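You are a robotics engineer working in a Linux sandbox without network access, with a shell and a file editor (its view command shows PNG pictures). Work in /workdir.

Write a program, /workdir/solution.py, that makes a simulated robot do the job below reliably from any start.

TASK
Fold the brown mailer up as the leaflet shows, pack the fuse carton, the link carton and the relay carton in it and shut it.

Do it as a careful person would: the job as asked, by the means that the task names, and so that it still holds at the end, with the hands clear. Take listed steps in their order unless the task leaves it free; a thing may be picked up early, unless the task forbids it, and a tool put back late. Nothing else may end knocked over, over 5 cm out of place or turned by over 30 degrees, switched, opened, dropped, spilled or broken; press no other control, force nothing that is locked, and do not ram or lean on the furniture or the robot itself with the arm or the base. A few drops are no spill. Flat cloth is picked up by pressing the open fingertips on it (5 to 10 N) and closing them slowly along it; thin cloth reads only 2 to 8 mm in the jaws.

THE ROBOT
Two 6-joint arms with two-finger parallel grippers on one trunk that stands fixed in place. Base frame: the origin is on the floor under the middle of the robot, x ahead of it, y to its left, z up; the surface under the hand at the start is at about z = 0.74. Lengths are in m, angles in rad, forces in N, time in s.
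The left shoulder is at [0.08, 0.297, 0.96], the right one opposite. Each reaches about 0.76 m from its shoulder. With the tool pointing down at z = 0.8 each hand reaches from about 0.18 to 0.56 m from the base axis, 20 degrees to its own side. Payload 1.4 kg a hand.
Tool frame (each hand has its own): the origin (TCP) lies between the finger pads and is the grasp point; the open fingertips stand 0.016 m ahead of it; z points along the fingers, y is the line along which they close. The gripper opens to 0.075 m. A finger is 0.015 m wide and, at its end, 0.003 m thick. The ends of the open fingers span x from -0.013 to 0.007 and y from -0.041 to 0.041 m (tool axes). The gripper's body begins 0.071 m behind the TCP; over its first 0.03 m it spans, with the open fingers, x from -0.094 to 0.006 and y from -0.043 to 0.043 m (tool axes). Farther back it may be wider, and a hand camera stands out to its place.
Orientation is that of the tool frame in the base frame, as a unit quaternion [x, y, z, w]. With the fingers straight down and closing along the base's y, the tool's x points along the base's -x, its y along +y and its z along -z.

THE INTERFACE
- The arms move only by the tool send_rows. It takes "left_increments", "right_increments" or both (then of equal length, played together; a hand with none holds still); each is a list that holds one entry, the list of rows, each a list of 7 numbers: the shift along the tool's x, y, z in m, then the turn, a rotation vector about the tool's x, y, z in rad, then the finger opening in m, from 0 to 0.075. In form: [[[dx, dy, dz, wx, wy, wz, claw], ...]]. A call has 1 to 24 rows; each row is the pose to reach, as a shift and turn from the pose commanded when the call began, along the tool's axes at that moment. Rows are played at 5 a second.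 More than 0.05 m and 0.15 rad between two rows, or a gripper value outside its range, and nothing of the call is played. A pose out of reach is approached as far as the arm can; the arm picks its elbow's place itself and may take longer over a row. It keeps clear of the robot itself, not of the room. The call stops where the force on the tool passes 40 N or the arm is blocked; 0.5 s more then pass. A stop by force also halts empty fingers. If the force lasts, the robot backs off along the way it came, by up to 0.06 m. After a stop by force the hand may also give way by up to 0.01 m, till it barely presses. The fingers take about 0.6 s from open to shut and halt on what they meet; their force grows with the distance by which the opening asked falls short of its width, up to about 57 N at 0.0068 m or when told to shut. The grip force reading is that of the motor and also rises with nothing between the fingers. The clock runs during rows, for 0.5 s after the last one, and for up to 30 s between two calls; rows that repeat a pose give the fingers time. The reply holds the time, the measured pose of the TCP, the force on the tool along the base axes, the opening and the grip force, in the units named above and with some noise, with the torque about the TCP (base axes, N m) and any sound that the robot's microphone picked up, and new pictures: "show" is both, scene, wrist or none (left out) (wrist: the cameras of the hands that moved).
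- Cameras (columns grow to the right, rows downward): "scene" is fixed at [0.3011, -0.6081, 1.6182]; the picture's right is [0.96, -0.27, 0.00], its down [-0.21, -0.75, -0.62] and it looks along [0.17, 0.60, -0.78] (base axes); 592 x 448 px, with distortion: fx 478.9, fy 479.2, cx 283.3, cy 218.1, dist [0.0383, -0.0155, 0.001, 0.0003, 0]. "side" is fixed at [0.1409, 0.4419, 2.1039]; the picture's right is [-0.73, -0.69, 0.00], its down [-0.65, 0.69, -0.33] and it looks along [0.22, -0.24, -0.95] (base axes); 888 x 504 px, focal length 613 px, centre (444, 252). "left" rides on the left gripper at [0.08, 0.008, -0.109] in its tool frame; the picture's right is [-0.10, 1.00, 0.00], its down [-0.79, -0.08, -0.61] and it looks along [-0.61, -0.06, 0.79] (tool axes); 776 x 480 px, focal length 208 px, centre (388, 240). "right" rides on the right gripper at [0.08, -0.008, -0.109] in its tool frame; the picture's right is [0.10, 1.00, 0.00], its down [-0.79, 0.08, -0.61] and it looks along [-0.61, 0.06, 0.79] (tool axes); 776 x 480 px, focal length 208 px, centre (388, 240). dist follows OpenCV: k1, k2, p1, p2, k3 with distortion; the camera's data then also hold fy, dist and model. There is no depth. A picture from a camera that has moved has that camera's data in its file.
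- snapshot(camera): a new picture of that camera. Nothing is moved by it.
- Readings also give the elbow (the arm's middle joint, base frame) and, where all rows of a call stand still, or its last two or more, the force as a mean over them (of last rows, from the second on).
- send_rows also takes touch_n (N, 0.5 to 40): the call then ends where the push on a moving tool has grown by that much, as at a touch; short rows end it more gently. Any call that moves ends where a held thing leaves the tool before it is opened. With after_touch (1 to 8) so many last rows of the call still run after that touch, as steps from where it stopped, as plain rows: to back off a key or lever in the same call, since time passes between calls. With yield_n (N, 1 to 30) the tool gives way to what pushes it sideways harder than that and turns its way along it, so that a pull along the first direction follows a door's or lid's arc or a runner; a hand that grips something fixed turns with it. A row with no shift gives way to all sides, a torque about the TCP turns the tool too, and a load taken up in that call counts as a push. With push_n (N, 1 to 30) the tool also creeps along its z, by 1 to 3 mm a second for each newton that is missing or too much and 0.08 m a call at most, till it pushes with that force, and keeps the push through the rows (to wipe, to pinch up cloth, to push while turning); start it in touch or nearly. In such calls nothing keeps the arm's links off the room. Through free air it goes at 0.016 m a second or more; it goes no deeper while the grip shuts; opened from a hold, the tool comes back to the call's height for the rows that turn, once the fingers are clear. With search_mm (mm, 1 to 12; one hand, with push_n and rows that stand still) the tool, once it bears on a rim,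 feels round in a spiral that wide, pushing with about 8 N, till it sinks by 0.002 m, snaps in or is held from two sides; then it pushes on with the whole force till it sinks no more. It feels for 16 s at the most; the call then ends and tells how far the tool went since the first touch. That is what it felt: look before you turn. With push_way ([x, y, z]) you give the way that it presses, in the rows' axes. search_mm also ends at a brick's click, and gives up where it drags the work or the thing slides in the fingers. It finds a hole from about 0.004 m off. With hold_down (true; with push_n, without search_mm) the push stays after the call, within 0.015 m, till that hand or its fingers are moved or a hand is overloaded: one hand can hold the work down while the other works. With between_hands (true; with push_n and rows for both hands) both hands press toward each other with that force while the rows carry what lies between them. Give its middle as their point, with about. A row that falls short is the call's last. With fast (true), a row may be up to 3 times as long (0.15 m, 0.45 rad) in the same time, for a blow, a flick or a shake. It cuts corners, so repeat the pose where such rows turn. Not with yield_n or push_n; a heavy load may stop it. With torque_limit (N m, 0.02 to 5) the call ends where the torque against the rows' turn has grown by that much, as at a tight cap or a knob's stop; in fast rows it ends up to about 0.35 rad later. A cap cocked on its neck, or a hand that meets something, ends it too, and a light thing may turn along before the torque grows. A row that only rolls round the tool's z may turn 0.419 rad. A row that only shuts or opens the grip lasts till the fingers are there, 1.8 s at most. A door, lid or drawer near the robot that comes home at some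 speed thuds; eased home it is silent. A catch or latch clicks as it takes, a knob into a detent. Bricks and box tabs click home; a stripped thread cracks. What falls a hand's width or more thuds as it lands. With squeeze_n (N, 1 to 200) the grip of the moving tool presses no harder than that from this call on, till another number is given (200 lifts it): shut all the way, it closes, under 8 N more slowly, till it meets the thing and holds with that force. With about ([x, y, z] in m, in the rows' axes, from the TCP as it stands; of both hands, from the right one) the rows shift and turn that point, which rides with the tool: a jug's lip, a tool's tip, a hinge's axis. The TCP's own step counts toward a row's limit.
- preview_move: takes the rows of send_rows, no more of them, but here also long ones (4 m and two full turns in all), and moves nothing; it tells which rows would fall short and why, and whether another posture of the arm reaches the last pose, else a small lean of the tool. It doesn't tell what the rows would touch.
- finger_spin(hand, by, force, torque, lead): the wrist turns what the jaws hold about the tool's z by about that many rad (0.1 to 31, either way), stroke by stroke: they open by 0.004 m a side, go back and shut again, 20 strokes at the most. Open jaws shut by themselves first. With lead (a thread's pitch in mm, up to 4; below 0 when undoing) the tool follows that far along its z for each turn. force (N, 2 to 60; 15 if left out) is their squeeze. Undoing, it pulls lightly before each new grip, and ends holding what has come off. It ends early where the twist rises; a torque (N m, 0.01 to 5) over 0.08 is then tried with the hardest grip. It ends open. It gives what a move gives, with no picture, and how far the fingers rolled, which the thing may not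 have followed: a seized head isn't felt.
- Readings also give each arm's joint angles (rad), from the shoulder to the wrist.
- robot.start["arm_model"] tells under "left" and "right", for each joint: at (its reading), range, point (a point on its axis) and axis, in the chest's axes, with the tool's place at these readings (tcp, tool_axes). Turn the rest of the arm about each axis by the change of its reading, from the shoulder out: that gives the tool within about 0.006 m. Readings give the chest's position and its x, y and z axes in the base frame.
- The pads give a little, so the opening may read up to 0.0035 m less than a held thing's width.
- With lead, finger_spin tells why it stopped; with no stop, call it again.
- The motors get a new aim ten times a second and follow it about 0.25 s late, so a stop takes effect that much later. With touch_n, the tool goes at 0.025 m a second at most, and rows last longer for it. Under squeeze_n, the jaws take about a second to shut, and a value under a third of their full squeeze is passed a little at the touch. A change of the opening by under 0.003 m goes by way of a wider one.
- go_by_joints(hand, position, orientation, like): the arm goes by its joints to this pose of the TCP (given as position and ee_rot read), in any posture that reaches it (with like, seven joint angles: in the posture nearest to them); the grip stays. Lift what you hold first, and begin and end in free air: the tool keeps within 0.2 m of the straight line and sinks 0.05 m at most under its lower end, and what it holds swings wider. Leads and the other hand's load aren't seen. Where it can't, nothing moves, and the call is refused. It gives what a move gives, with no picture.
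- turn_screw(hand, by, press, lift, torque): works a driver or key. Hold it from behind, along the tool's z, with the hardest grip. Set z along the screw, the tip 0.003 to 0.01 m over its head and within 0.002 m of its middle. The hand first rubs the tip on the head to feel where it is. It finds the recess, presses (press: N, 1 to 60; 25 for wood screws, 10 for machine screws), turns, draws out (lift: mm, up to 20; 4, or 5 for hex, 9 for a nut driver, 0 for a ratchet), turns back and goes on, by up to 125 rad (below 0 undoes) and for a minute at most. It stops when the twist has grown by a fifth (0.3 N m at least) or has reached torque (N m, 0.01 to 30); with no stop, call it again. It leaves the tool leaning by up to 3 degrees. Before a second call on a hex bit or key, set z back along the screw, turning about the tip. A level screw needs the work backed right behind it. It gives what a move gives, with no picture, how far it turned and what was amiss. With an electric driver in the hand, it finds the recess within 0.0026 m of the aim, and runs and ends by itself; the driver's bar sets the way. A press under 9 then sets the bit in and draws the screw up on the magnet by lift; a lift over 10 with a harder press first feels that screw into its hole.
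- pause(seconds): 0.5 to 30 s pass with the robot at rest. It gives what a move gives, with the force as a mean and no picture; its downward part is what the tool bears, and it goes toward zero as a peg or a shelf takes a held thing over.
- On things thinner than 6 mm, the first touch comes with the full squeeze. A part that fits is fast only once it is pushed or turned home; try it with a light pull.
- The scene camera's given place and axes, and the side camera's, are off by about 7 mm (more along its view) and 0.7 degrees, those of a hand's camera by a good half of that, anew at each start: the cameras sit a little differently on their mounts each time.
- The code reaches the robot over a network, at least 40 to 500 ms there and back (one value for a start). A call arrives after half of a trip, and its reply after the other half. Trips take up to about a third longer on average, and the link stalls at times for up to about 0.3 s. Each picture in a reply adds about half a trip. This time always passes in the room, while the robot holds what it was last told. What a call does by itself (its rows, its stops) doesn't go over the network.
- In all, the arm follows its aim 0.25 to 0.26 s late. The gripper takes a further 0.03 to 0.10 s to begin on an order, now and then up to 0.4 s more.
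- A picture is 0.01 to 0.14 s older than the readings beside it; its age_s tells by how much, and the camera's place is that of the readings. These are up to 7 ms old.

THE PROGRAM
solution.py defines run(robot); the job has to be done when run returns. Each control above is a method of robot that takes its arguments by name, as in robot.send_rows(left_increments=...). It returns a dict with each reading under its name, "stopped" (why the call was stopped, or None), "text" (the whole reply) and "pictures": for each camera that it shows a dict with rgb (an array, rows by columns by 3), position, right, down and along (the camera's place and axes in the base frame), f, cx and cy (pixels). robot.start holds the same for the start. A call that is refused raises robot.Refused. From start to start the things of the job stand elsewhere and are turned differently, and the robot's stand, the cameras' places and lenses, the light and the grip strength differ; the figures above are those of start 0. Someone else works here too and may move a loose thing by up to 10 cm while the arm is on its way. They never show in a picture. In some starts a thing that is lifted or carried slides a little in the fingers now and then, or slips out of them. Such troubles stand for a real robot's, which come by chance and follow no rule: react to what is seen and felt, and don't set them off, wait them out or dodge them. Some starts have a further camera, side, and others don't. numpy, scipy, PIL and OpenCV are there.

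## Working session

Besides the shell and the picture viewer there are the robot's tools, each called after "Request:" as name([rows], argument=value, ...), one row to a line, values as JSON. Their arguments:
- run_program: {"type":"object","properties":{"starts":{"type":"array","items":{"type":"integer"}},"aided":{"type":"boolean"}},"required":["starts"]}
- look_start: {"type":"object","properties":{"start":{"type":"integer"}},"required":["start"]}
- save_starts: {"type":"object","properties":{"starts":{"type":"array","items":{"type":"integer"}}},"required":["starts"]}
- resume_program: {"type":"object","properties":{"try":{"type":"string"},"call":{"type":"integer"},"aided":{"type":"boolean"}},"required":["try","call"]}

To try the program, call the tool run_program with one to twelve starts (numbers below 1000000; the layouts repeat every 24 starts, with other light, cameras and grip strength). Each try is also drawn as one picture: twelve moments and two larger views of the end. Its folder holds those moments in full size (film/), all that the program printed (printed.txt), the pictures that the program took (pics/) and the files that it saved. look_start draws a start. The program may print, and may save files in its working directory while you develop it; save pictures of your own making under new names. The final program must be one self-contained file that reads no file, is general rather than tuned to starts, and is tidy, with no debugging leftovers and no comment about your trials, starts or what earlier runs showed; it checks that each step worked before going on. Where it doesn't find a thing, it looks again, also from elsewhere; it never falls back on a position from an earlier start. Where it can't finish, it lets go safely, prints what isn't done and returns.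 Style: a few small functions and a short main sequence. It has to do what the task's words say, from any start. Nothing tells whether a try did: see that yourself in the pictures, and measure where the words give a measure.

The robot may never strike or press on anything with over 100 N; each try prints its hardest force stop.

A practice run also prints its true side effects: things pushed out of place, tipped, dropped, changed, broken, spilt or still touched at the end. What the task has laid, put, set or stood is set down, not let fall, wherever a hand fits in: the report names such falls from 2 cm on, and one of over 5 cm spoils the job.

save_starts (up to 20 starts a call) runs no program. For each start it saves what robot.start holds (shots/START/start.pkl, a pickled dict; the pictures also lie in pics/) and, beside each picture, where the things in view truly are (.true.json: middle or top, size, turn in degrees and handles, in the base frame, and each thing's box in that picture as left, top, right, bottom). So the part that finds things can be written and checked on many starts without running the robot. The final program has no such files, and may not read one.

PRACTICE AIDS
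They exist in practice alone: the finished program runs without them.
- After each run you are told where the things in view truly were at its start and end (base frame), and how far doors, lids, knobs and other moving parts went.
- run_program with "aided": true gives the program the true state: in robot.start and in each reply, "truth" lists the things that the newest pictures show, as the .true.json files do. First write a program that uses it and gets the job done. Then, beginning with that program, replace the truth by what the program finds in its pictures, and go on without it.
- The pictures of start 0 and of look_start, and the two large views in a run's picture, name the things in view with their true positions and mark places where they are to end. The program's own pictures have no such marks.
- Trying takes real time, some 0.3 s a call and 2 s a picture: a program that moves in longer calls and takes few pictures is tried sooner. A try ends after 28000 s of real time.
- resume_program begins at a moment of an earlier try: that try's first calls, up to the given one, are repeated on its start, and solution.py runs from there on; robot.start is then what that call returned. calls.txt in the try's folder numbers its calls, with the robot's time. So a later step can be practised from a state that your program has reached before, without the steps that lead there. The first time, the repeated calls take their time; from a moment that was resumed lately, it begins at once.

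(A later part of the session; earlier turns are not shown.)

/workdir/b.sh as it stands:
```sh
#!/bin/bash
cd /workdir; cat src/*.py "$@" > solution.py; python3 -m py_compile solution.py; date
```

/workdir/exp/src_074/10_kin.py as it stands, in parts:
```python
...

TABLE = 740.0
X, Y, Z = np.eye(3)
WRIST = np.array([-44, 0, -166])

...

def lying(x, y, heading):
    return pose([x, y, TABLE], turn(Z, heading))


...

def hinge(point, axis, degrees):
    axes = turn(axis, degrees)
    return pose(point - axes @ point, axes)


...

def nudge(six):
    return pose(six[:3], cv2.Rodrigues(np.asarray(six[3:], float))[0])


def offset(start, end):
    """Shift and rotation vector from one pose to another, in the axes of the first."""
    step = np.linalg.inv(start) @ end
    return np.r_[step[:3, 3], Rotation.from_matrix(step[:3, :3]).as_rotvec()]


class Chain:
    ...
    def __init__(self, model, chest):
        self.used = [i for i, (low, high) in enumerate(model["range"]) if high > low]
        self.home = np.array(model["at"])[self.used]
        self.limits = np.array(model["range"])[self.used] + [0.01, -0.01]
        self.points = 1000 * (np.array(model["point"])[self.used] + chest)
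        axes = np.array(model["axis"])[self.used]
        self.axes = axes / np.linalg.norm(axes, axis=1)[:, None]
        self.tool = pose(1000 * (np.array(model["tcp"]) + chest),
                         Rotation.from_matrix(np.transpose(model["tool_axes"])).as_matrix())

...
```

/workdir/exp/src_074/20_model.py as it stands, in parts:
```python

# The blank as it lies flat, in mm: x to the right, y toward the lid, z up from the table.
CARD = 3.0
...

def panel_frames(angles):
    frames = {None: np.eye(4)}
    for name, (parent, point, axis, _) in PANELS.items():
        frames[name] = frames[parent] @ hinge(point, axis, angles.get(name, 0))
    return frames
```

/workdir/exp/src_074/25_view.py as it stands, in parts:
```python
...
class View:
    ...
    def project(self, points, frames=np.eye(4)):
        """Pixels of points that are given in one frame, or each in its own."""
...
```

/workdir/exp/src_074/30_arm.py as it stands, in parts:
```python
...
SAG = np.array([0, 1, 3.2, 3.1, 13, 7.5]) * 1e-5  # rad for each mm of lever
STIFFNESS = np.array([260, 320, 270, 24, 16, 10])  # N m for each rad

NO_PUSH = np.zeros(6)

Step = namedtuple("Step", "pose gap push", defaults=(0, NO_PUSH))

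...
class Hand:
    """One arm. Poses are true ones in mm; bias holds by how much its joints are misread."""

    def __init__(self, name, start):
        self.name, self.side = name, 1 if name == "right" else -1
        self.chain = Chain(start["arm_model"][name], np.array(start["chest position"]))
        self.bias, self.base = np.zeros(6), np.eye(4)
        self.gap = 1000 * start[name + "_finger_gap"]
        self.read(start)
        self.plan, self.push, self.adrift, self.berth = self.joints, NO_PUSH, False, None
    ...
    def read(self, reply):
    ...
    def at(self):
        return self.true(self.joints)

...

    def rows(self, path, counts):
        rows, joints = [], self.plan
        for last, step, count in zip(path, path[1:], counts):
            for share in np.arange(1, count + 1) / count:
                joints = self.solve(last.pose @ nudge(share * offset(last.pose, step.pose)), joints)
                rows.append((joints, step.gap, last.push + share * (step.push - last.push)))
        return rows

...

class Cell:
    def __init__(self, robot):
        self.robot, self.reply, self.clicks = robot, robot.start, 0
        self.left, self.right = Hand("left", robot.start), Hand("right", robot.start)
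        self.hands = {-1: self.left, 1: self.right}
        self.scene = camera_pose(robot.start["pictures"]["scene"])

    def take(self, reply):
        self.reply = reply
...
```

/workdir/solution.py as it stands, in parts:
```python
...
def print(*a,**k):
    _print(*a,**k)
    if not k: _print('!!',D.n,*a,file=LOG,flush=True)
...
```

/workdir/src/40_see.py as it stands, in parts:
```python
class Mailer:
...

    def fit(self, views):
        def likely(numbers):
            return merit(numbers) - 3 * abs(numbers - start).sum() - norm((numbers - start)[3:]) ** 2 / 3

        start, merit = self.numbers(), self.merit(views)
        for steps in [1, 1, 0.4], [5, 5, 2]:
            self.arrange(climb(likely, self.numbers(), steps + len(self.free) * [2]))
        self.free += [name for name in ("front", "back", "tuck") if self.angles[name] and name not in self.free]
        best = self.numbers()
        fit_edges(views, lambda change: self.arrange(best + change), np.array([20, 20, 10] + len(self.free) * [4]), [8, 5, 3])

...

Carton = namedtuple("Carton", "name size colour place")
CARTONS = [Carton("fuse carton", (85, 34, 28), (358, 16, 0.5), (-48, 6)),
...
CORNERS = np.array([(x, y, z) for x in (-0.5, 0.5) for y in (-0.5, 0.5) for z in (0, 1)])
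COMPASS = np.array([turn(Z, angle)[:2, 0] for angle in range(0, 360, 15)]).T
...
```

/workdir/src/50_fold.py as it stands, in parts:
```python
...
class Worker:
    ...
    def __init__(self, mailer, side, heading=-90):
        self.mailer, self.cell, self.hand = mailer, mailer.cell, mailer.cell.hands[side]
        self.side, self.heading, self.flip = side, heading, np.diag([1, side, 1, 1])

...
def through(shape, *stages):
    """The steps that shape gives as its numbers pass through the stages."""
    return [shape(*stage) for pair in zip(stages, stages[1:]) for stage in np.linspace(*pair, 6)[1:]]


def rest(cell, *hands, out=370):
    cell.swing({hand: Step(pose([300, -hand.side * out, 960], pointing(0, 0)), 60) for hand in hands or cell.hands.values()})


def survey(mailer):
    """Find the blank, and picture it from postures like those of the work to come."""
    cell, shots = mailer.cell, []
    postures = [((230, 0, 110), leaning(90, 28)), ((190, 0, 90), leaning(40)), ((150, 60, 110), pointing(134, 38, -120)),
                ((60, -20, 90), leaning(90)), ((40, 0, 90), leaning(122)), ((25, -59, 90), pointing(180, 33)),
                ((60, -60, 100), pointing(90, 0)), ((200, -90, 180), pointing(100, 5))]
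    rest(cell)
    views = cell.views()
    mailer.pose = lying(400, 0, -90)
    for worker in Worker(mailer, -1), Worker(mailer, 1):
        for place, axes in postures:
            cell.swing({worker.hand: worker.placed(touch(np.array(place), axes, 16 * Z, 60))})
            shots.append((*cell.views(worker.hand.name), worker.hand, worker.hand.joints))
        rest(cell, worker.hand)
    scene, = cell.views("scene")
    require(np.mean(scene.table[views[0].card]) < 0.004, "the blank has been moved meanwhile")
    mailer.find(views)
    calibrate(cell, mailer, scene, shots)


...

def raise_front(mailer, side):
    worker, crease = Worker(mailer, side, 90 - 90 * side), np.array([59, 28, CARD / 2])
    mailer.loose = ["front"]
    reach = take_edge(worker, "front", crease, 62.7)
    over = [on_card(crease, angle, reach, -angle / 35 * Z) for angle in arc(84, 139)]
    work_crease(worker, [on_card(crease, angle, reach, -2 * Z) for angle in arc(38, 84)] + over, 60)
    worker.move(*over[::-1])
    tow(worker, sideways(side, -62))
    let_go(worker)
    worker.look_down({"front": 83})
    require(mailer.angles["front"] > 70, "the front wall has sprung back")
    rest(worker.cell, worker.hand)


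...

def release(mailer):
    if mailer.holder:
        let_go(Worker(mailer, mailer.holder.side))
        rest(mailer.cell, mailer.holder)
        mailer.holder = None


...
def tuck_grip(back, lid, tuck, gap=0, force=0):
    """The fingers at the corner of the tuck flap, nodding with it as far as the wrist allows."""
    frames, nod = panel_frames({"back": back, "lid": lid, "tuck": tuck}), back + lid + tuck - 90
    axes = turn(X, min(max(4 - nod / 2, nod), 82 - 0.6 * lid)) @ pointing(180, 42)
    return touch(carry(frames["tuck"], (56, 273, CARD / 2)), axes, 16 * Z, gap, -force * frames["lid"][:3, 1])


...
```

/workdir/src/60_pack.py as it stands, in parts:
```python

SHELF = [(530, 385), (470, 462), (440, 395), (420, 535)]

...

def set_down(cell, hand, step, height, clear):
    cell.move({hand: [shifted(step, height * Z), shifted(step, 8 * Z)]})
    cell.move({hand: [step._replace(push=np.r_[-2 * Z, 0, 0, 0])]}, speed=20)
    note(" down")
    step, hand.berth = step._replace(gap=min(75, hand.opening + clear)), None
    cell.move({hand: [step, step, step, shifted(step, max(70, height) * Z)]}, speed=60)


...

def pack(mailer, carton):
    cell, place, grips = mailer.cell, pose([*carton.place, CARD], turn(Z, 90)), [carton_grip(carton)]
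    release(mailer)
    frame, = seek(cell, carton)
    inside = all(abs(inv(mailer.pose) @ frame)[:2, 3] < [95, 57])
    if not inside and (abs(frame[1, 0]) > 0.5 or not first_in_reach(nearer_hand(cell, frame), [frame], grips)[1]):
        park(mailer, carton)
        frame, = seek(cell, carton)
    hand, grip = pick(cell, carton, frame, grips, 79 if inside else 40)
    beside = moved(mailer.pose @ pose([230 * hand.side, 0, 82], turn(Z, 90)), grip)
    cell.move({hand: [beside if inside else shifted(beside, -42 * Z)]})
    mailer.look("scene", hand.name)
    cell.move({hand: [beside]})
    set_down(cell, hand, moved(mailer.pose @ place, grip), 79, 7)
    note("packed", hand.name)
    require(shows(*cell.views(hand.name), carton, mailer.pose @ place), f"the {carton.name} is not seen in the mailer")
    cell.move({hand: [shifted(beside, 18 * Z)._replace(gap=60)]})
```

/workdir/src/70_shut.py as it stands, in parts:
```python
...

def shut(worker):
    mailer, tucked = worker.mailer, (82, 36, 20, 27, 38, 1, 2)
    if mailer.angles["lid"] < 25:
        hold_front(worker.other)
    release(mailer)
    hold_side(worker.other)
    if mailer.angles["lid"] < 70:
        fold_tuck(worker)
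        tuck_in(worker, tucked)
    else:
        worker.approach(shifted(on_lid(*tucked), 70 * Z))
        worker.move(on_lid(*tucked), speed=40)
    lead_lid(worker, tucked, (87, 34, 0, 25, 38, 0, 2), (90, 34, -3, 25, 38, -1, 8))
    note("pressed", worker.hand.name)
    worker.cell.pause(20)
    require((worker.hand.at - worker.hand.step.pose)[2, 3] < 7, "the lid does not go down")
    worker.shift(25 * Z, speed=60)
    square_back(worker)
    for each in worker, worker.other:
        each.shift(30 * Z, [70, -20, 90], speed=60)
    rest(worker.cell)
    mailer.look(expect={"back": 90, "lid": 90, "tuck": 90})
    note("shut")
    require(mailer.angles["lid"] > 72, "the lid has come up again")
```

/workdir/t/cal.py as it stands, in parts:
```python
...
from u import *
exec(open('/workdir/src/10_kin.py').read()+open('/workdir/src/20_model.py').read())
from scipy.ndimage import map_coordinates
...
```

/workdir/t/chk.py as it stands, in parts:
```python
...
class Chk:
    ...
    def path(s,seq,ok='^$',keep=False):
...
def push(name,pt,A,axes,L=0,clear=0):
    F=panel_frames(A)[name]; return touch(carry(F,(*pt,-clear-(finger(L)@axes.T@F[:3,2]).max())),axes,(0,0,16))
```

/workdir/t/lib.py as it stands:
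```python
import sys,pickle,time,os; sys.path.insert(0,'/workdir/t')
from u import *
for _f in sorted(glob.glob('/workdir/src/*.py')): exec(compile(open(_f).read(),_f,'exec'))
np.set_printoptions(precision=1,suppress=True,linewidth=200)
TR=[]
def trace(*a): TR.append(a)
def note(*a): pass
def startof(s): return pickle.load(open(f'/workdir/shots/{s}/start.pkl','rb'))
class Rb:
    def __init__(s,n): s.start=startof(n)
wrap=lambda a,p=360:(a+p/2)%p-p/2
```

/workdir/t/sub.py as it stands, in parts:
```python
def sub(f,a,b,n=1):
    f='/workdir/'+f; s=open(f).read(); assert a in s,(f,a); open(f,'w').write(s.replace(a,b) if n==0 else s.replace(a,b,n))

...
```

```bash
cd /workdir && ./b.sh exp/dev.py >/dev/null; time NZ=1.2 python3 t/ghost.py 3 2>&1 | tail -20; sed -n 1,60p t/ghost.py
```

```text
beam park:85>pick:62 1 19.0 11 r [ 479.   99. -147.]
beam park:85>pick:63 3 16.2 11 r [ 479.   99. -147.]
beam park:85>pick:65 3 16.2 11 r [ 479.   99. -147.]
beam park:85>pick:66 1 22.4 11 r [ 479.   99. -147.]
drags line_up 42 -6.0 
limit fold_wing:32 4 0.0 2 l [426.   8. -97.] J4
limit fold_wing:34>break_wing:14 1 3.7 2 l [427.   8. -98.] J4
limit line_up:172>drag:151 2 2.8 0 r [369. -49. -54.] J4
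limit park:85>pick:61>sight:46 2 0.6 0 r [ 455. -161.  -51.] J6
limit park:85>pick:62 2 0.6 0 r [ 455. -161.  -51.] J6
limit park:85>pick:63 2 0.6 0 r [ 455. -161.  -51.] J6
limit park:85>pick:65 2 0.6 0 r [ 455. -161.  -51.] J6
limit park:85>pick:66 2 0.6 0 r [ 455. -161.  -51.] J6
limit raise_front:263>look_down:36 2 0.7 6 l [ 401.  -79. -177.] J4
limit raise_front:265>rest:84 2 1.6 6 l [ 400.  -80. -178.] J4
limit roll_side:470>let_go:242 1 0.0 1 l [430.  -2. -97.] J4
limit roll_side:471>rest:84 1 0.8 1 l [430.  -2. -97.] J4
limit shut:109>tuck_in:95 1 1.1 1 l [434. -13. -97.] J4
limit shut:109>tuck_in:96 1 3.4 1 l [435. -13. -98.] J4
table roll_side:458>raise_side:379 42 13.5 0 r [419.   7. -85.]
# kinematic sweep of the whole job over calibrations and pose errors (dev only)
exec(open('/workdir/t/lib.py').read()); exec(open('/workdir/t/geo.py').read())
import collections,copy
from multiprocessing import Pool
NZ=float(os.environ.get('NZ',1))
def where():
    f=sys._getframe(2); n=[]
    while f:
        if '/src/' in f.f_code.co_filename and f.f_code.co_name not in('solve','rows','move','swing','play','attempt','run','fold_up','fill','close','<dictcomp>','<listcomp>','shift','pinch','work_crease','approach','lead'): n.append(f'{f.f_code.co_name}:{f.f_lineno}')
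        f=f.f_back
    return '>'.join(n[::-1])
def job(a):
    run_,seed=a; rng=np.random.default_rng(seed*1000+int(run_.split('start')[1])); U=lambda *s:rng.uniform(-1,1,len(s))*s*NZ
    S=pickle.load(open(f'/workdir/runs/{run_}/states.pkl','rb')); c=Cell(type('R',(),{'start':S['start'],'Refused':KeyError})); s=S[58]
    for h in c.hands.values(): vars(h).update(s['h'][h.name]); h.force=np.array([0,0,20.])
    m=Mailer(c); T=truth(rng.integers(24)); P=lambda t:lying(t['centre'][0]*1000,t['centre'][1]*1000,t['yaw']); m.pose=P(T['brown mailer']); K={k.name:P(T[k.name]) for k in CARTONS}; out=[]
    def jog(*s): e=U(*s); m.pose=lying(*(m.pose[:2,3]+e[:2]),heading_of(m.pose)+e[2])
    def solve(h,goal,near):
        q=h.chain.inverse(inv(h.base)@goal,near,h.bend)
        if q is None:
            r=least_squares(lambda q:offset(h.true(q),goal)*[1,1,1,57,57,57],np.clip(near,*(h.chain.limits+[1e-6,-1e-6]).T),bounds=h.chain.limits.T); q=r.x
            out.append((where(),'MISS',-norm(r.fun),f'{run_[9:]} {h.name[0]} J{np.argmin(abs(h.chain.limits-q[:,None]).min(1))+1} {m.numbers()[:3].round()}'))
        return q
    def play(c,rows,options):
        w=where()
        for h,own in rows.items():
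            inc=np.array(h.increments(own)); F=[np.eye(4)]+[nudge(r[:6]*[1e3,1e3,1e3,1,1,1]) for r in inc]; d=np.array([offset(a,b) for a,b in zip(F,F[1:])]); r=max(norm(d[:,:3],axis=1).max()/50,norm(d[:,3:],axis=1).max()/.15)
            tag=f'{run_[9:]} {h.name[0]} {m.numbers()[:3].round()}'
            if r>.95: out.append((w,'ROW',-r,tag))
            Q=np.array([h.plan]+[q for q,*_ in own]); j=np.degrees(abs(np.diff(Q,axis=0)).max())
            if j>17: out.append((w,'JUMP',-j,tag))
            mg=np.degrees(abs(h.chain.limits-Q[1:,:,None]).min((0,2)))
            if mg.min()<4: out.append((w,'limit',mg.min(),tag+f' J{mg.argmin()+1}'))
            for q,g,_ in own[::-4]:
                t=h.true(q); V=carry(t,BODY[h.side]); b=np.hypot(np.maximum(V[:,0]-150,0),np.maximum(0,np.maximum(830-V[:,2],V[:,2]-895))).min()
                if b<25: out.append((w,'beam',b,tag))
                if V[:,2].min()<755: out.append((w,'table',V[:,2].min()-740,tag))
            h.plan,h.gap,h.push=own[-1]; h.joints=h.plan
            h.opening=max(9,h.gap) if h.gap else 37 if 'pick' in w or 'set_down' in w or 'pack' in w else 60 if 'span' in w else 3
            if 'seat_tabs' in w and h.push[2]<-9: c.clicks=2
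    BODY={sd:np.concatenate([v for k,v in hand_parts(0,sd).items() if k in('cam','motor','body')]) for sd in(1,-1)}
    def look(m,*cams,expect=()):
        for n,v in dict(expect).items(): m.angles[n]=v+U(7 if n=='back' and v<85 else 3)[0]
        jog(1.5,1.5,.7)
    G=globals(); o={k:G[k] for k in('drag','tow','set_down','pick')}; held=[]
    def drag_(m,way,deg):
        st=[s@m.pose for s in glide(carry(m.pose,MIDDLE),way,deg)]; n=press_tracks(c,st).shape[1]; o['drag'](m,way,deg); m.pose=st[max(1,round((n-1)*rng.uniform(.5,.95)))]; jog(6,6,3); held.append(0)
    def tow_(w,g): o['tow'](w,g); jog(8,15 if abs(heading_of(g)+90)>5 else 8,4); w.hand.plan=w.hand.joints=solve(w.hand,m.pose@inv(g)@w.hand.step.pose,w.hand.plan)
    def pick_(c,k,*a): r=o['pick'](c,k,*a); held.append((k,r[1])); return r
    def down_(c,h,step,*a): o['set_down'](c,h,step,*a); k,g=held[-1]; K[k.name]=step.pose@inv(g.pose)@pose(np.r_[U(4,4),0],turn(Z,U(3)[0]))
    Hand.solve,Cell.play,Cell.pause,Cell.views,Mailer.look,Mailer.search=solve,play,lambda *a:0,lambda c,*a:[0]*len(a or 'abc'),look,lambda m:0
    G.update(drag=drag_,tow=tow_,pick=pick_,set_down=down_,locate=lambda v,k:K[k.name],shows=lambda *a:1,survey=lambda m:0)
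    def do(w,*a):
        try: w(*a)
        except Trouble as e: out.append((w.__name__,'TROUBLE',0,f'{run_[9:]} {e} {m.numbers()[:3].round()}'))
        if w is line_up: out.append(('line_up','drags',-held.count(0),''))
        if w is raise_back: jog(8,25,3)
    for st in fold_up,fill,close: st(m,do)
    G.update(o); best={}
    for w,k,v,t in out:
real	2m2.561s
user	3m30.152s
sys	0m0.174s
```

```bash
cd /workdir && cat t/fake.py | head -150; ls runs/074_start60; head -c 1500 runs/074_start60/calls.txt; cat runs/074_start64/printed.txt | head -20
```

```text
# local mujoco stand-in for the robot and the blank (dev only)
import sys,pickle,os,mujoco,traceback; sys.path.insert(0,'/workdir/t')
from u import *
FD='/tmp/fake'+os.environ.get('FD',''); os.makedirs(FD,exist_ok=True); os.chdir(FD)
exec(compile(open('/workdir/solution.py').read(),'/workdir/solution.py','exec')); exec(open('/workdir/t/geo.py').read())
SAG=SAG*0; EL=np.radians(float(os.environ.get('EL',19)))
f3=lambda v:' '.join('%.6g'%x for x in np.ravel(v))
LONG={'front':'front wall','back':'back wall','lid':'lid','tuck':'tuck flap','outer':'outer wall','rim':'wall top','inner':'inner wall','wing':'lid wing','front ear':'front ear','back ear':'back ear'}
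sn=lambda n:n if isinstance(n,str) else n[0].replace(' ','_')+'LR'[n[1]>0]
class FakeRobot:
    Refused=RuntimeError; fake=True
    def __init__(s,n,B=None):
        s.start=pickle.load(open(f'/workdir/shots/{n}/start.pkl','rb')); T=truth(n); t=T['brown mailer']
        s.B=B if B is not None else pose([t['centre'][0]*1000,t['centre'][1]*1000,740],turn(Z,t['yaw']))
        s.H={h:Hand(h,s.start) for h in('left','right')}; A=[];W=[];ACT=[];EQ=[]; s.V={}
        def geom(name,v,at): A.append(f'<mesh name="{name}" vertex="{f3(v/1000)}"/>'); s.V[name]=v; return f'<geom name="{name}" type="mesh" mesh="{name}" {at}/>'
        for k,(hn,h) in enumerate(s.H.items()):
            ch=h.chain; P=arm_parts(h,ch.home,0); c=hn[0].upper(); at=f'contype="{2<<k}" conaffinity="{1+(4>>k)}" friction="0.45" mass="0"'
            own={2:['fore'],3:['m5','l4'],5:['body','motor','cam','rod']}
            for j in range(6):
                kp=STIFFNESS[j]; W.append(f'<body gravcomp="1"><inertial pos="{f3(ch.points[j]/1000)}" mass="0.4" diaginertia="1e-3 1e-3 1e-3"/><joint name="{c}{j}" pos="{f3(ch.points[j]/1000)}" axis="{f3(ch.axes[j])}" damping="{kp*.05}" frictionloss="{.3 if j<3 else .04}"/>'+''.join(geom(c+p,P[p],at) for p in own.get(j,[])))
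                ACT.append(f'<position joint="{c}{j}" kp="{kp}"/>')
            for g in(1,-1):
                pad=carry(ch.tool,box((-7,6),(-g*.15,g*1),(15.5,-14)))
                W.append(f'<body gravcomp="1"><inertial pos="{f3(ch.tool[:3,3]/1000)}" mass="0.1" diaginertia="1e-4 1e-4 1e-4"/><joint name="{c}g{g}" type="slide" axis="{f3(g*ch.tool[:3,1])}" damping="400" armature="1"/>'+geom(c+"f%+d"%g,P["f%+d"%g],at.replace("0.45",os.environ.get("MU","0.9")))+geom(c+'F%+d'%g,P['F%+d'%g],at)+geom(c+'p%+d'%g,pad,at.replace('0.45',os.environ.get('MU','1')))+'</body>')
            ACT.append(f'<position joint="{c}g1" kp="33000" forcerange="-114 114"/>'); EQ.append(f'<joint joint1="{c}g1" joint2="{c}g-1" solref="0.004 1" solimp="0.99 0.999 0.001"/>'); W.append('</body>'*6)
        def panel(n):
            par,pt,ax,o=PANELS[n]; o=np.where(np.abs(o)==62,o*66/62,o); v=carry(s.B,np.r_[np.c_[o,0*o[:,0]],np.c_[o,0*o[:,0]+3]]); ln=np.ptp(o@ax[:2])
            j='<freejoint name="box"/>' if par is None else f'<joint name="{sn(n)}" pos="{f3(carry(s.B,pt)/1000)}" axis="{f3(s.B[:3,:3]@ax)}" stiffness="{ln*.007}" damping="{ln*5e-5}" armature="3e-5" range="-60 178"/>'
            return f'<body name="{sn(n)}">{j}'+geom(sn(n),v,'density="260" friction="0.4" contype="1" conaffinity="7"')+''.join(panel(k) for k in PANELS if PANELS[k][0]==n)+'</body>'
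        W.append(panel('floor')); s.K={}
        for k,sp in zip(CARTONS,[(530,385),(530,-385),(470,462)]):
            t=T[k.name]; s.K[k.name]=F=lying(t['centre'][0]*1000,t['centre'][1]*1000,t['yaw']) if B is None else lying(*sp,0)
            W.append(f'<body name="{k.name}"><freejoint/>'+geom(k.name.split()[0],carry(F,CORNERS*k.size),'density="600" friction="0.4" contype="1" conaffinity="7"')+'</body>')
        W.append(geom('table',box((270,950),(-650,650),(700,740)),'friction="0.65" contype="1" conaffinity="7"')+geom('beam',box((-80,150),(-400,400),(830,895)),'contype="1" conaffinity="7"'))
        s.m=m=mujoco.MjModel.from_xml_string(f'<mujoco><option timestep="0.001" integrator="implicitfast" cone="elliptic" impratio="10"><flag multiccd="enable"/></option><default><geom solref="0.003 1" solimp="0.98 0.999 0.0005"/></default><asset>{"".join(A)}</asset><worldbody>{"".join(W)}</worldbody><equality>{"".join(EQ)}</equality><actuator>{"".join(ACT)}</actuator></mujoco>')
        import copy; s.m2=copy.copy(m); s.m2.geom_margin[m.geom_contype>1]=.012; s.m2.opt.enableflags=0; s.d2=mujoco.MjData(s.m2); s.near={}; s.gn=[m.geom(i).name for i in range(m.ngeom)]
        s.d=d=mujoco.MjData(m); s.names=[n for n in PANELS if n!='floor']; s.adr=np.array([m.joint(sn(n)).qposadr[0] for n in s.names])
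        s.jid=[m.joint(sn(n)).id for n in s.names]; s.k0=m.jnt_stiffness[s.jid].copy()
        d.qpos[[6,7,14,15]]=.0375; d.ctrl[[6,13]]=.0375; s.frames=[]; s.con={}; s.sim(.1); s.start={**s.start,**s.reply(),'pictures':s.start['pictures']}
    def sim(s,t,to=None):
        m,d=s.m,s.d; c0=d.ctrl.copy(); n=int(t/.005); f=np.zeros(6)
        for i in range(n):
            if to is not None: d.ctrl[:]=c0+(to-c0)*(i+1)/n
            mujoco.mj_step(m,d,5); q=d.qpos[s.adr]; m.qpos_spring[s.adr]=np.clip(m.qpos_spring[s.adr],np.minimum(.72*(q-EL),.58*q),np.maximum(q*1.8,q*.72)+EL)
            m.jnt_stiffness[s.jid]=np.minimum(m.jnt_stiffness[s.jid],s.k0*np.interp(np.degrees(q),[11,16],[1,.16*float(os.environ.get('KS',1))]))
            for sd in s.lat:
                for nme in('outer','rim','inner'): j=s.names.index((nme,sd)); m.qpos_spring[s.adr[j]]=np.pi/2; m.jnt_stiffness[s.jid[j]]=3
            if i%10==9:
                for sd in(1,-1):
                    if sd not in s.lat and q[s.names.index(('inner',sd))]>1 and norm(carry(panel_frames(dict(zip(s.names,np.degrees(q))))['inner',sd],(sd*233.5,0,1.5))-(sd*96.6,0,4.2))<2: s.lat+=(sd,); s.snd='click'
                now={}
                for k in np.nonzero(m.geom_contype[d.contact.geom].max(1)>1)[0]:
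                    mujoco.mj_contactForce(m,d,k,f); key='/'.join(sorted(m.geom(g).name for g in d.contact.geom[k])); now[key]=now.get(key,0)+f[0]
                for k,v in now.items(): s.con[k]=max(s.con.get(k,0),v)
        s.d2.qpos[:]=d.qpos; mujoco.mj_kinematics(s.m2,s.d2); mujoco.mj_collision(s.m2,s.d2)
        for (a,b),x in zip(s.d2.contact.geom,s.d2.contact.dist):
            if m.geom_contype[a]<m.geom_contype[b]: a,b=b,a
            if m.geom_contype[a]>1 and s.gn[a][1]!='p': key=s.gn[a].rstrip('+-1')+'/'+s.gn[b]; s.near[key]=min(s.near.get(key,99),x*1000)
    def report(s):
        F={}
        for k,v in s.allcon.items():
            k='/'.join(x[0]+'f' if x[1:2]=='p' and x[0] in 'LR' else x.rstrip('+-1') for x in k.split('/')); F[k]=max(F.get(k,0),v)
        t=' '.join(f'{k}:{F[k]:.0f}N' if k in F else f'{k}:{v:.0f}' for k,v in sorted(s.near.items(),key=lambda x:x[1]) if v<9); s.near={}; s.allcon={}; return t
    allcon={}
    def reply(s):
        for k,v in s.con.items(): s.allcon[k]=max(s.allcon.get(k,0),v)
        d=s.d; r=dict(clock=round(d.time,1),pictures={},stopped=None,text='',con=' '.join(f'{k}:{v:.0f}' for k,v in s.con.items() if v>.1)); s.con={}
        del r['con']
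        for k,(hn,h) in enumerate(s.H.items()):
            q=h.chain.home+d.qpos[8*k:8*k+6]; T,Jc=h.chain.forward(q); J=np.zeros(7); J[h.chain.used]=q
            w=-np.linalg.solve(Jc.T,d.actuator_force[7*k:7*k+6])
            r.update({hn+'_joint angles':J,hn+'_position':T[:3,3]/1000,hn+'_ee_rot':Rotation.from_matrix(T[:3,:3]).as_quat(),hn+'_finger_gap':2*d.qpos[8*k+6],hn+'_ft_force':w[:3]*1000,hn+'_gripper_force':round(-d.actuator_force[7*k+6]/2,1)})
        b=d.body('floor'); s.now=F=pose(b.xpos*1000,b.xmat.reshape(3,3))@s.B
        r['truth']=[dict(name='brown mailer',centre=(carry(F,(0,0,1.5))/1000).round(3).tolist(),yaw=round(np.degrees(np.arctan2(F[1,0],F[0,0]))),tilt=round(np.degrees(np.arccos(min(1,F[2,2])))))]
        r['truth']+=[dict(name='brown mailer '+(LONG[n] if isinstance(n,str) else ('left ','right ')[n[1]>0]+LONG[n[0]]),now=round(float(np.degrees(d.qpos[a])),1)) for n,a in zip(s.names,s.adr)]
        for n,F in s.K.items():
            b=d.body(n); F=pose(b.xpos*1000,b.xmat.reshape(3,3))@F; r['truth'].append(dict(name=n,centre=(F[:3,3]/1000).tolist(),yaw=heading_of(F),tilt=round(np.degrees(np.arccos(min(1,F[2,2]))))))
        r['text']=s.snd; s.snd=''
        return r
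    snd=''; lat=()
    def send_rows(s,**k):
        c0=s.d.ctrl.copy(); rows={i:k[hn+'_increments'][0] for i,hn in enumerate(s.H) if hn+'_increments' in k}
        for n in range(len(next(iter(rows.values())))):
            to=s.d.ctrl.copy()
            for i,rr in rows.items():
                ch=list(s.H.values())[i].chain; T=ch.forward(ch.home+c0[7*i:7*i+6])[0]@nudge(np.array(rr[n][:6])*[1000,1000,1000,1,1,1])
                w=offset(ch.forward(ch.home+to[7*i:7*i+6])[0],T); assert norm(w[:3])<50 and norm(w[3:])<.15,w
                to[7*i:7*i+6]=ch.inverse(T,ch.home+to[7*i:7*i+6])-ch.home; to[7*i+6]=rr[n][6]/2 if rr[n][6]>0 else -.002
                if 'squeeze_n' in k: s.m.actuator_forcerange[7*i+6]=np.array([-2,2])*min(57,k['squeeze_n'])
            s.sim(.2,to)
        s.sim(.4); s.frames.append({n:carry(pose(1000*s.d.xpos[b],s.d.xmat[b].reshape(3,3)),v) for n,v in s.V.items() for b in[s.m.geom(n).bodyid[0]]}); return s.reply()
    def pause(s,**k): s.sim(.3); return s.reply()
    def snapshot(s,**k): return s.reply()
    def set(s,angles):
        for n,a in angles.items(): i=s.adr[s.names.index(n)]; s.d.qpos[i]=s.m.qpos_spring[i]=np.radians(a)
if __name__=='__main__':
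    a=[float(x) for x in sys.argv[2:]]
    R=FakeRobot(int(sys.argv[1]),pose([a[0],a[1],740],turn(Z,a[2])) if a else None)
    try: run(R); print('dry run ok')
    except Exception: _print(''.join(traceback.format_exc().splitlines(True)[3:]).replace('  File "/workdir/solution.py", ','').replace('~','').replace('^',''))
    pickle.dump((R.B,R.frames),open('frames.pkl','wb'))
calls.txt
film
film.png
log.txt
pics
printed.txt
rec.pkl
slim.pkl
solution.py
states.pkl
1 2.7 s send_rows
2 4.0 s pause
3 4.2 s snapshot
4 4.6 s snapshot
5 5.0 s snapshot
6 7.1 s send_rows
7 8.4 s pause
8 8.6 s snapshot
9 11.3 s send_rows
10 12.6 s pause
11 12.8 s snapshot
12 15.7 s send_rows
13 17.0 s pause
14 17.2 s snapshot
15 20.9 s send_rows
16 22.1 s pause
17 22.3 s snapshot
18 24.2 s send_rows
19 25.5 s pause
20 25.8 s snapshot
21 29.9 s send_rows
22 31.1 s pause
23 31.4 s snapshot
24 35.3 s send_rows
25 36.5 s pause
26 36.8 s snapshot
27 38.7 s send_rows
28 39.9 s pause
29 40.2 s snapshot
30 42.1 s send_rows
31 44.0 s send_rows
32 45.3 s pause
33 45.5 s snapshot
34 48.2 s send_rows
35 49.5 s pause
36 49.7 s snapshot
37 52.7 s send_rows
38 53.9 s pause
39 54.3 s snapshot
40 58.0 s send_rows
41 59.3 s pause
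42 59.5 s snapshot
43 61.6 s send_rows
44 62.9 s pause
45 63.2 s snapshot
46 67.3 s send_rows
47 68.6 s pause
48 68.8 s snapshot
49 72.7 s send_rows
50 74.0 s pause
51 74.2 s snapshot
52 76.1 s send_rows
53 77.4 s pause
54 77.7 s snapshot
55 79.6 s send_rows
56 80.9 s pause
57 81.1 s snapshot
58 85.0 s send_rows
59 86.2 s pause
60 86.5 s snapshot
61 86.8 s snapshot
62 87.2 s snapshot
63 90.9 s send_rows
64 92.1 s pause
65 92.4 s snapshot
66 92.7 s snapshot
67 94.9 s send_rows
68 96.6 s send_rows
69 99.6 s send_rows
70 101.2 s send_rows
71 101.4 s snapshot
72 101.8 s snapshot
73 105.6 s send_rows
74 106.8 s send_rows
75 109.4 s send_rows
76 111.5 s send_rows
77 112.8 s pause
78 113.0 s snapshot
79 113.4 s snapshot
80 113.8 s snapshot
81 116.3 s send_rowspack: stopped in row 1 (left hand): the held thing left the tool; the commanded pose is now the measured one
shut: the lid has come up again
shut: the lid has come up again
The mailer is folded, packed and shut.
```

```bash
cd /workdir && cp -r src exp/src_prepolish && python3 - <<'E'
import sys; sys.path.insert(0,'t')
from sub import *
def head(f,text):
    s=open(f).read().lstrip('\n'); open(f,'w').write('\n\n# ---- '+text+' ----\n\n'+('\n' if s.startswith(('def ','class ')) else '')+s)
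def doc(f,line,text,ind='    '):
    sub(f,line+'\n',line+'\n'+ind+'"""'+text+'"""\n')
s=open('src/10_kin.py').read()
open('src/10_kin.py','w').write('''"""Fold the mailer up as the leaflet shows, pack the three cartons in it and shut it.

The mailer is modelled as hinged panels, and the model is fitted to the pictures before and after each fold.
Lengths are in mm and forces in N; angles are in degrees, but for joint angles and rotation vectors.
The main sequence is at the end of the file.
"""
'''+s)
sub('src/10_kin.py','\nTABLE = 740.0\n','\n# ---- Poses and kinematics ----\n\nTABLE = 740.0\n')
sub('src/10_kin.py','WRIST = np.array([-44, 0, -166])','WRIST = np.array([-44, 0, -166])  # in the tool\'s axes')
sub('src/10_kin.py','np.linalg.inv(start) @ end','inv(start) @ end')
sub('src/10_kin.py','np.linalg.norm(axes, axis=1)','norm(axes, axis=1)')
doc('src/10_kin.py','def lying(x, y, heading):','The pose of a thing on the table.')
doc('src/10_kin.py','def hinge(point, axis, degrees):','A turn about a line through a point.')
doc('src/10_kin.py','def nudge(six):','The pose for a shift and a rotation vector.')
head('src/20_model.py','The blank')
sub('src/20_model.py','# The blank as it lies flat, in mm: x to the right','# As it lies flat, from the middle of its floor: x to the right')
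doc('src/20_model.py','def panel_frames(angles):','Where each panel has gone when the creases are folded by these angles.')
head('src/25_view.py','Pictures')
head('src/30_arm.py','The arms')
sub('src/30_arm.py','''N m for each rad

NO_PUSH = np.zeros(6)

Step =''','''N m for each rad
NO_PUSH = np.zeros(6)

# A pose of the tool, the finger opening there, and the force and torque with which the hand is to push.
Step =''')
doc('src/30_arm.py','class Cell:','The robot with its two hands and its cameras.')
sub('src/30_arm.py','cameras."""\n    def __init__(self, robot)','cameras."""\n\n    def __init__(self, robot)')
doc('src/30_arm.py','    def rows(self, path, counts):','Joint angles, opening and push for each row along a path of steps.',8*' ')
head('src/40_see.py','Finding the mailer and the cartons')
doc('src/40_see.py','    def fit(self, views):','Refine the pose and the free angles, first by the area of card, then by its edges.',8*' ')
sub('src/40_see.py','Carton = namedtuple("Carton", "name size colour place")','# colour: hue, its spread and least saturation. place: where the carton goes on the mailer\'s floor.\nCarton = namedtuple("Carton", "name size colour place")')
head('src/50_fold.py','Folding')
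doc('src/50_fold.py','def rest(cell, *hands, out=370):','Take the hands up and out of the view.')
sub('src/50_fold.py','    mailer.pose = lying(400, 0, -90)\n','    mailer.pose = lying(400, 0, -90)  # only to lay the postures out before the robot; the blank is found below\n')
doc('src/50_fold.py','def raise_front(mailer, side):','Fold the front wall up, then tow the mailer by it till the other hand can reach the tuck flap.')
doc('src/50_fold.py','def release(mailer):','Let go of the front wall, if a hand holds it.')
head('src/60_pack.py','Packing')
sub('src/60_pack.py','(420, 535)]','(420, 535)]  # places to either side of the room that folding needs')
doc('src/60_pack.py','def set_down(cell, hand, step, height, clear):','Lower a carton till it stands, open the fingers by clear and go up.')
doc('src/60_pack.py','def pack(mailer, carton):','Carry a carton over the side wall and set it down in its place.')
head('src/70_shut.py','Shutting')
doc('src/70_shut.py','def shut(worker):','Bring the lid down with its wings and tuck flap inside, while the other hand holds the mailer.')
head('src/90_main.py','The job')
sub('src/30_arm.py','"""One arm. Poses are true ones in mm; bias holds by how much its joints are misread."""','''"""One arm. Its poses are true ones: bias and base hold by how much it is misread.

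    plan: the joint angles last aimed at. berth: the step at which it picked up the carton that it carries.
    """''')
E
cat > fin.sh <<'E'
#!/bin/bash
cd /workdir; cat src/*.py | grep -vE '^\s*(note|trace)\(' > solution.py; python3 -m py_compile solution.py && wc -l solution.py; grep -nE '\b(note|trace|open)\(' solution.py; python3 -m pyflakes solution.py 2>&1 | head; awk 'length>130' solution.py | wc -l; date
E
chmod +x fin.sh; ./fin.sh; awk 'length>125 {print FNR": "length}' solution.py | tr '\n' ' '; python3 - <<'E'
import ast,re
s=open('/workdir/solution.py').read(); t=ast.parse(s)
for n in ast.walk(t):
    if isinstance(n,ast.FunctionDef):
        if len(re.findall(r'\b'+n.name+r'\b',s))<2: print('unused',n.name)
        if n.end_lineno-n.lineno>24: print('long',n.name,n.end_lineno-n.lineno)
E
```

```text
1396 solution.py
python3.13: No module named pyflakes
9
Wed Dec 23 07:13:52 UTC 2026
208: 126 212: 133 261: 131 382: 132 447: 127 546: 126 614: 134 615: 129 624: 126 766: 130 829: 130 834: 127 990: 131 1011: 139 1023: 132 1027: 136 1046: 131 1064: 129 1087: 126 1127: 126 1180: 130 1240: 126 long blank_panels 25
long span 29
long roll_side 29
unused run
```

```bash
cd /workdir && awk 'length>127 {print FNR": "$0}' solution.py
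```

```text
212:         return (abs((self.hsv[..., 0] - hue + 180) % 360 - 180) < spread) & (self.hsv[..., 1] > saturation) & (self.hsv[..., 2] > 25)
261:         return lambda frames: ((self.project(points[found], frames[panel[found]]) - pixels[found]) * normal[found]).sum(1) - border
382:         postures = (self.chain.inverse(inv(self.base) @ step.pose, self.chain.guess(step.pose), self.bend, 0.001) for step in steps)
614:             fit = min((least_squares(lambda numbers: (view.project(CORNERS * carton.size, lying(*numbers)) @ COMPASS).max(0) - extent,
615:                                      [*middle[:2], heading], max_nfev=15) for heading in (5, 65, 125)), key=lambda fit: fit.cost)
766:         reach = np.max([norm((track - hand.chain.points[0])[:, :2], axis=1) for track, hand in zip(pair, cell.hands.values())], 0)
829:     angle = next((tip for tip in np.arange(52 - now, 25, -2) if worker.hand.reaches(worker.placed(at_crease(tip + 6, 0, 0)))), 25)
990:     worker.move(shifted(tuck_grip(*now, 70), 60 * X), tuck_grip(*now, 70), *through(tuck_grip, (*now, 30), (*drawn, 30)), speed=60)
1011:     worker.move(*through(astride_side, (90, 128, 47, 40, 22), (90, 136, 55, 46, 10), (80, 153, 53, 44, 8), (70, 166, 50, 42, 6)), speed=50)
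1023:     """Squeeze the inner wall against the outer one and stroke it down. Tells whether its tabs have slid that far over the floor."""
1027:         worker.move(*through(astride_side, eased if shut else wide, (90, 266, 48, 90, 4.7), (90, 270, 49, 90, 4.2)), speed=10, settle=2)
1046:         worker.move(astride_side(*steep), *through(astride_side, steep, (90, 222, 35, 53, 6, 0), ON_TOP, last), speed=50, settle=2)
1064:     """Roll a side flap over the ears. For the first one the other hand draws the back wall upright, so that its ear lies low."""
1180:     spots = sorted([lying(x, -hand.side * y, 0) for x, y in SHELF], key=lambda spot: -min(60, *norm(taken - spot[:3, 3], axis=1)))
```

```bash
cd /workdir && cp solution.py /tmp/before.py && python3 - <<'E'
import sys; sys.path.insert(0,'t')
from sub import *
sub('src/25_view.py','return (abs((self.hsv[..., 0] - hue + 180) % 360 - 180) < spread) & (self.hsv[..., 1] > saturation) & (self.hsv[..., 2] > 25)','return ((abs((self.hsv[..., 0] - hue + 180) % 360 - 180) < spread)\n                & (self.hsv[..., 1] > saturation) & (self.hsv[..., 2] > 25))')
sub('src/25_view.py','- pixels[found]) * normal[found]).sum(1) - border','- pixels[found])\n                               * normal[found]).sum(1) - border')
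sub('src/30_arm.py','self.bend, 0.001) for step in steps)','self.bend, 0.001)\n                    for step in steps)')
sub('src/40_see.py','''min((least_squares(lambda numbers: (view.project(CORNERS * carton.size, lying(*numbers)) @ COMPASS).max(0) - extent,
                                     [*middle''','''min((least_squares(
                lambda numbers: (view.project(CORNERS * carton.size, lying(*numbers)) @ COMPASS).max(0) - extent,
                [*middle''')
f='src/50_fold.py'
sub(f,'axis=1) for track, hand in zip(pair','axis=1)\n                        for track, hand in zip(pair')
sub(f,'25, -2) if worker.hand.reaches','25, -2)\n                  if worker.hand.reaches')
sub(f,'tuck_grip(*now, 70), *through(tuck_grip','tuck_grip(*now, 70),\n                *through(tuck_grip')
sub(f,'(80, 153, 53, 44, 8), (70, 166, 50, 42, 6)), speed=50)','(80, 153, 53, 44, 8),\n                         (70, 166, 50, 42, 6)), speed=50)')
sub(f,'(90, 270, 49, 90, 4.2)), speed=10, settle=2)','(90, 270, 49, 90, 4.2)),\n                    speed=10, settle=2)')
sub(f,'ON_TOP, last), speed=50, settle=2)','ON_TOP, last),\n                    speed=50, settle=2)')
sub(f,'stroke it down. Tells whether its tabs have slid that far over the floor."""','stroke it down. Tells whether the two walls have met."""')
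sub(f,'"""Roll a side flap over the ears. For the first one the other hand draws the back wall upright, so that its ear lies low."""','"""Roll a side flap over the ears. For the first one the other hand draws the back wall upright, to lower its ear."""')
sub('src/60_pack.py','for x, y in SHELF], key=','for x, y in SHELF],\n                   key=')
E
./fin.sh; python3 - <<'E'
import ast
def d(f):
    t=ast.parse(open(f).read())
    for n in ast.walk(t):
        if isinstance(n,(ast.FunctionDef,ast.ClassDef,ast.Module)) and ast.get_docstring(n): n.body=n.body[1:]
    return ast.dump(t)
print(d('/tmp/before.py')==d('/workdir/solution.py'))
E
cp solution.py exp/solution_075.py; cp -r src exp/src_075
cat exp/solution_075.py exp/dev.py exp/f2.py > solution.py; MU=.5 python3 t/fake.py 22 425 0 -90 | tail -3; tail -3 /tmp/fake/log.txt | cut -c1-500; cp exp/solution_075.py solution.py
```

```text
1407 solution.py
python3.13: No module named pyflakes
0
True
dry run ok
       Lf/wingL:83N Lf/lid:4N Lf/tuck:0N LF/tuck:2N Rf/front:76N LF/lid:1N LF/wingL:4 Lf/front:1N
END 78 160s real 26s (428, 6, -88, 0) {'fuse carton': (530, 385, 740, 0, 0), 'link carton': (530, -385, 740, 0, 0), 'relay carton': (470, 462, 740, 0, 0)} front=86 back=91 lid=90 tuck=89 frontER=90 backER=90 outerR=90 rimR=90 innerR=90 wingR=94 frontEL=90 backEL=90 outerL=90 rimL=90 innerL=90 wingL=94
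!! 78 dry run ok
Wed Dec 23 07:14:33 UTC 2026
```

```bash
cd /workdir && python3 - <<'E'
import dis,builtins,types
G={}; c=compile(open('solution.py').read(),'s','exec'); exec(c,G)
def walk(c):
    for i in dis.get_instructions(c):
        if i.opname in('LOAD_GLOBAL',) and i.argval not in G and not hasattr(builtins,i.argval): print('undefined',i.argval,c.co_name)
    for k in c.co_consts:
        if isinstance(k,types.CodeType): walk(k)
walk(c); print('ok')
E
cmp solution.py exp/solution_075.py
```

```text
ok
```

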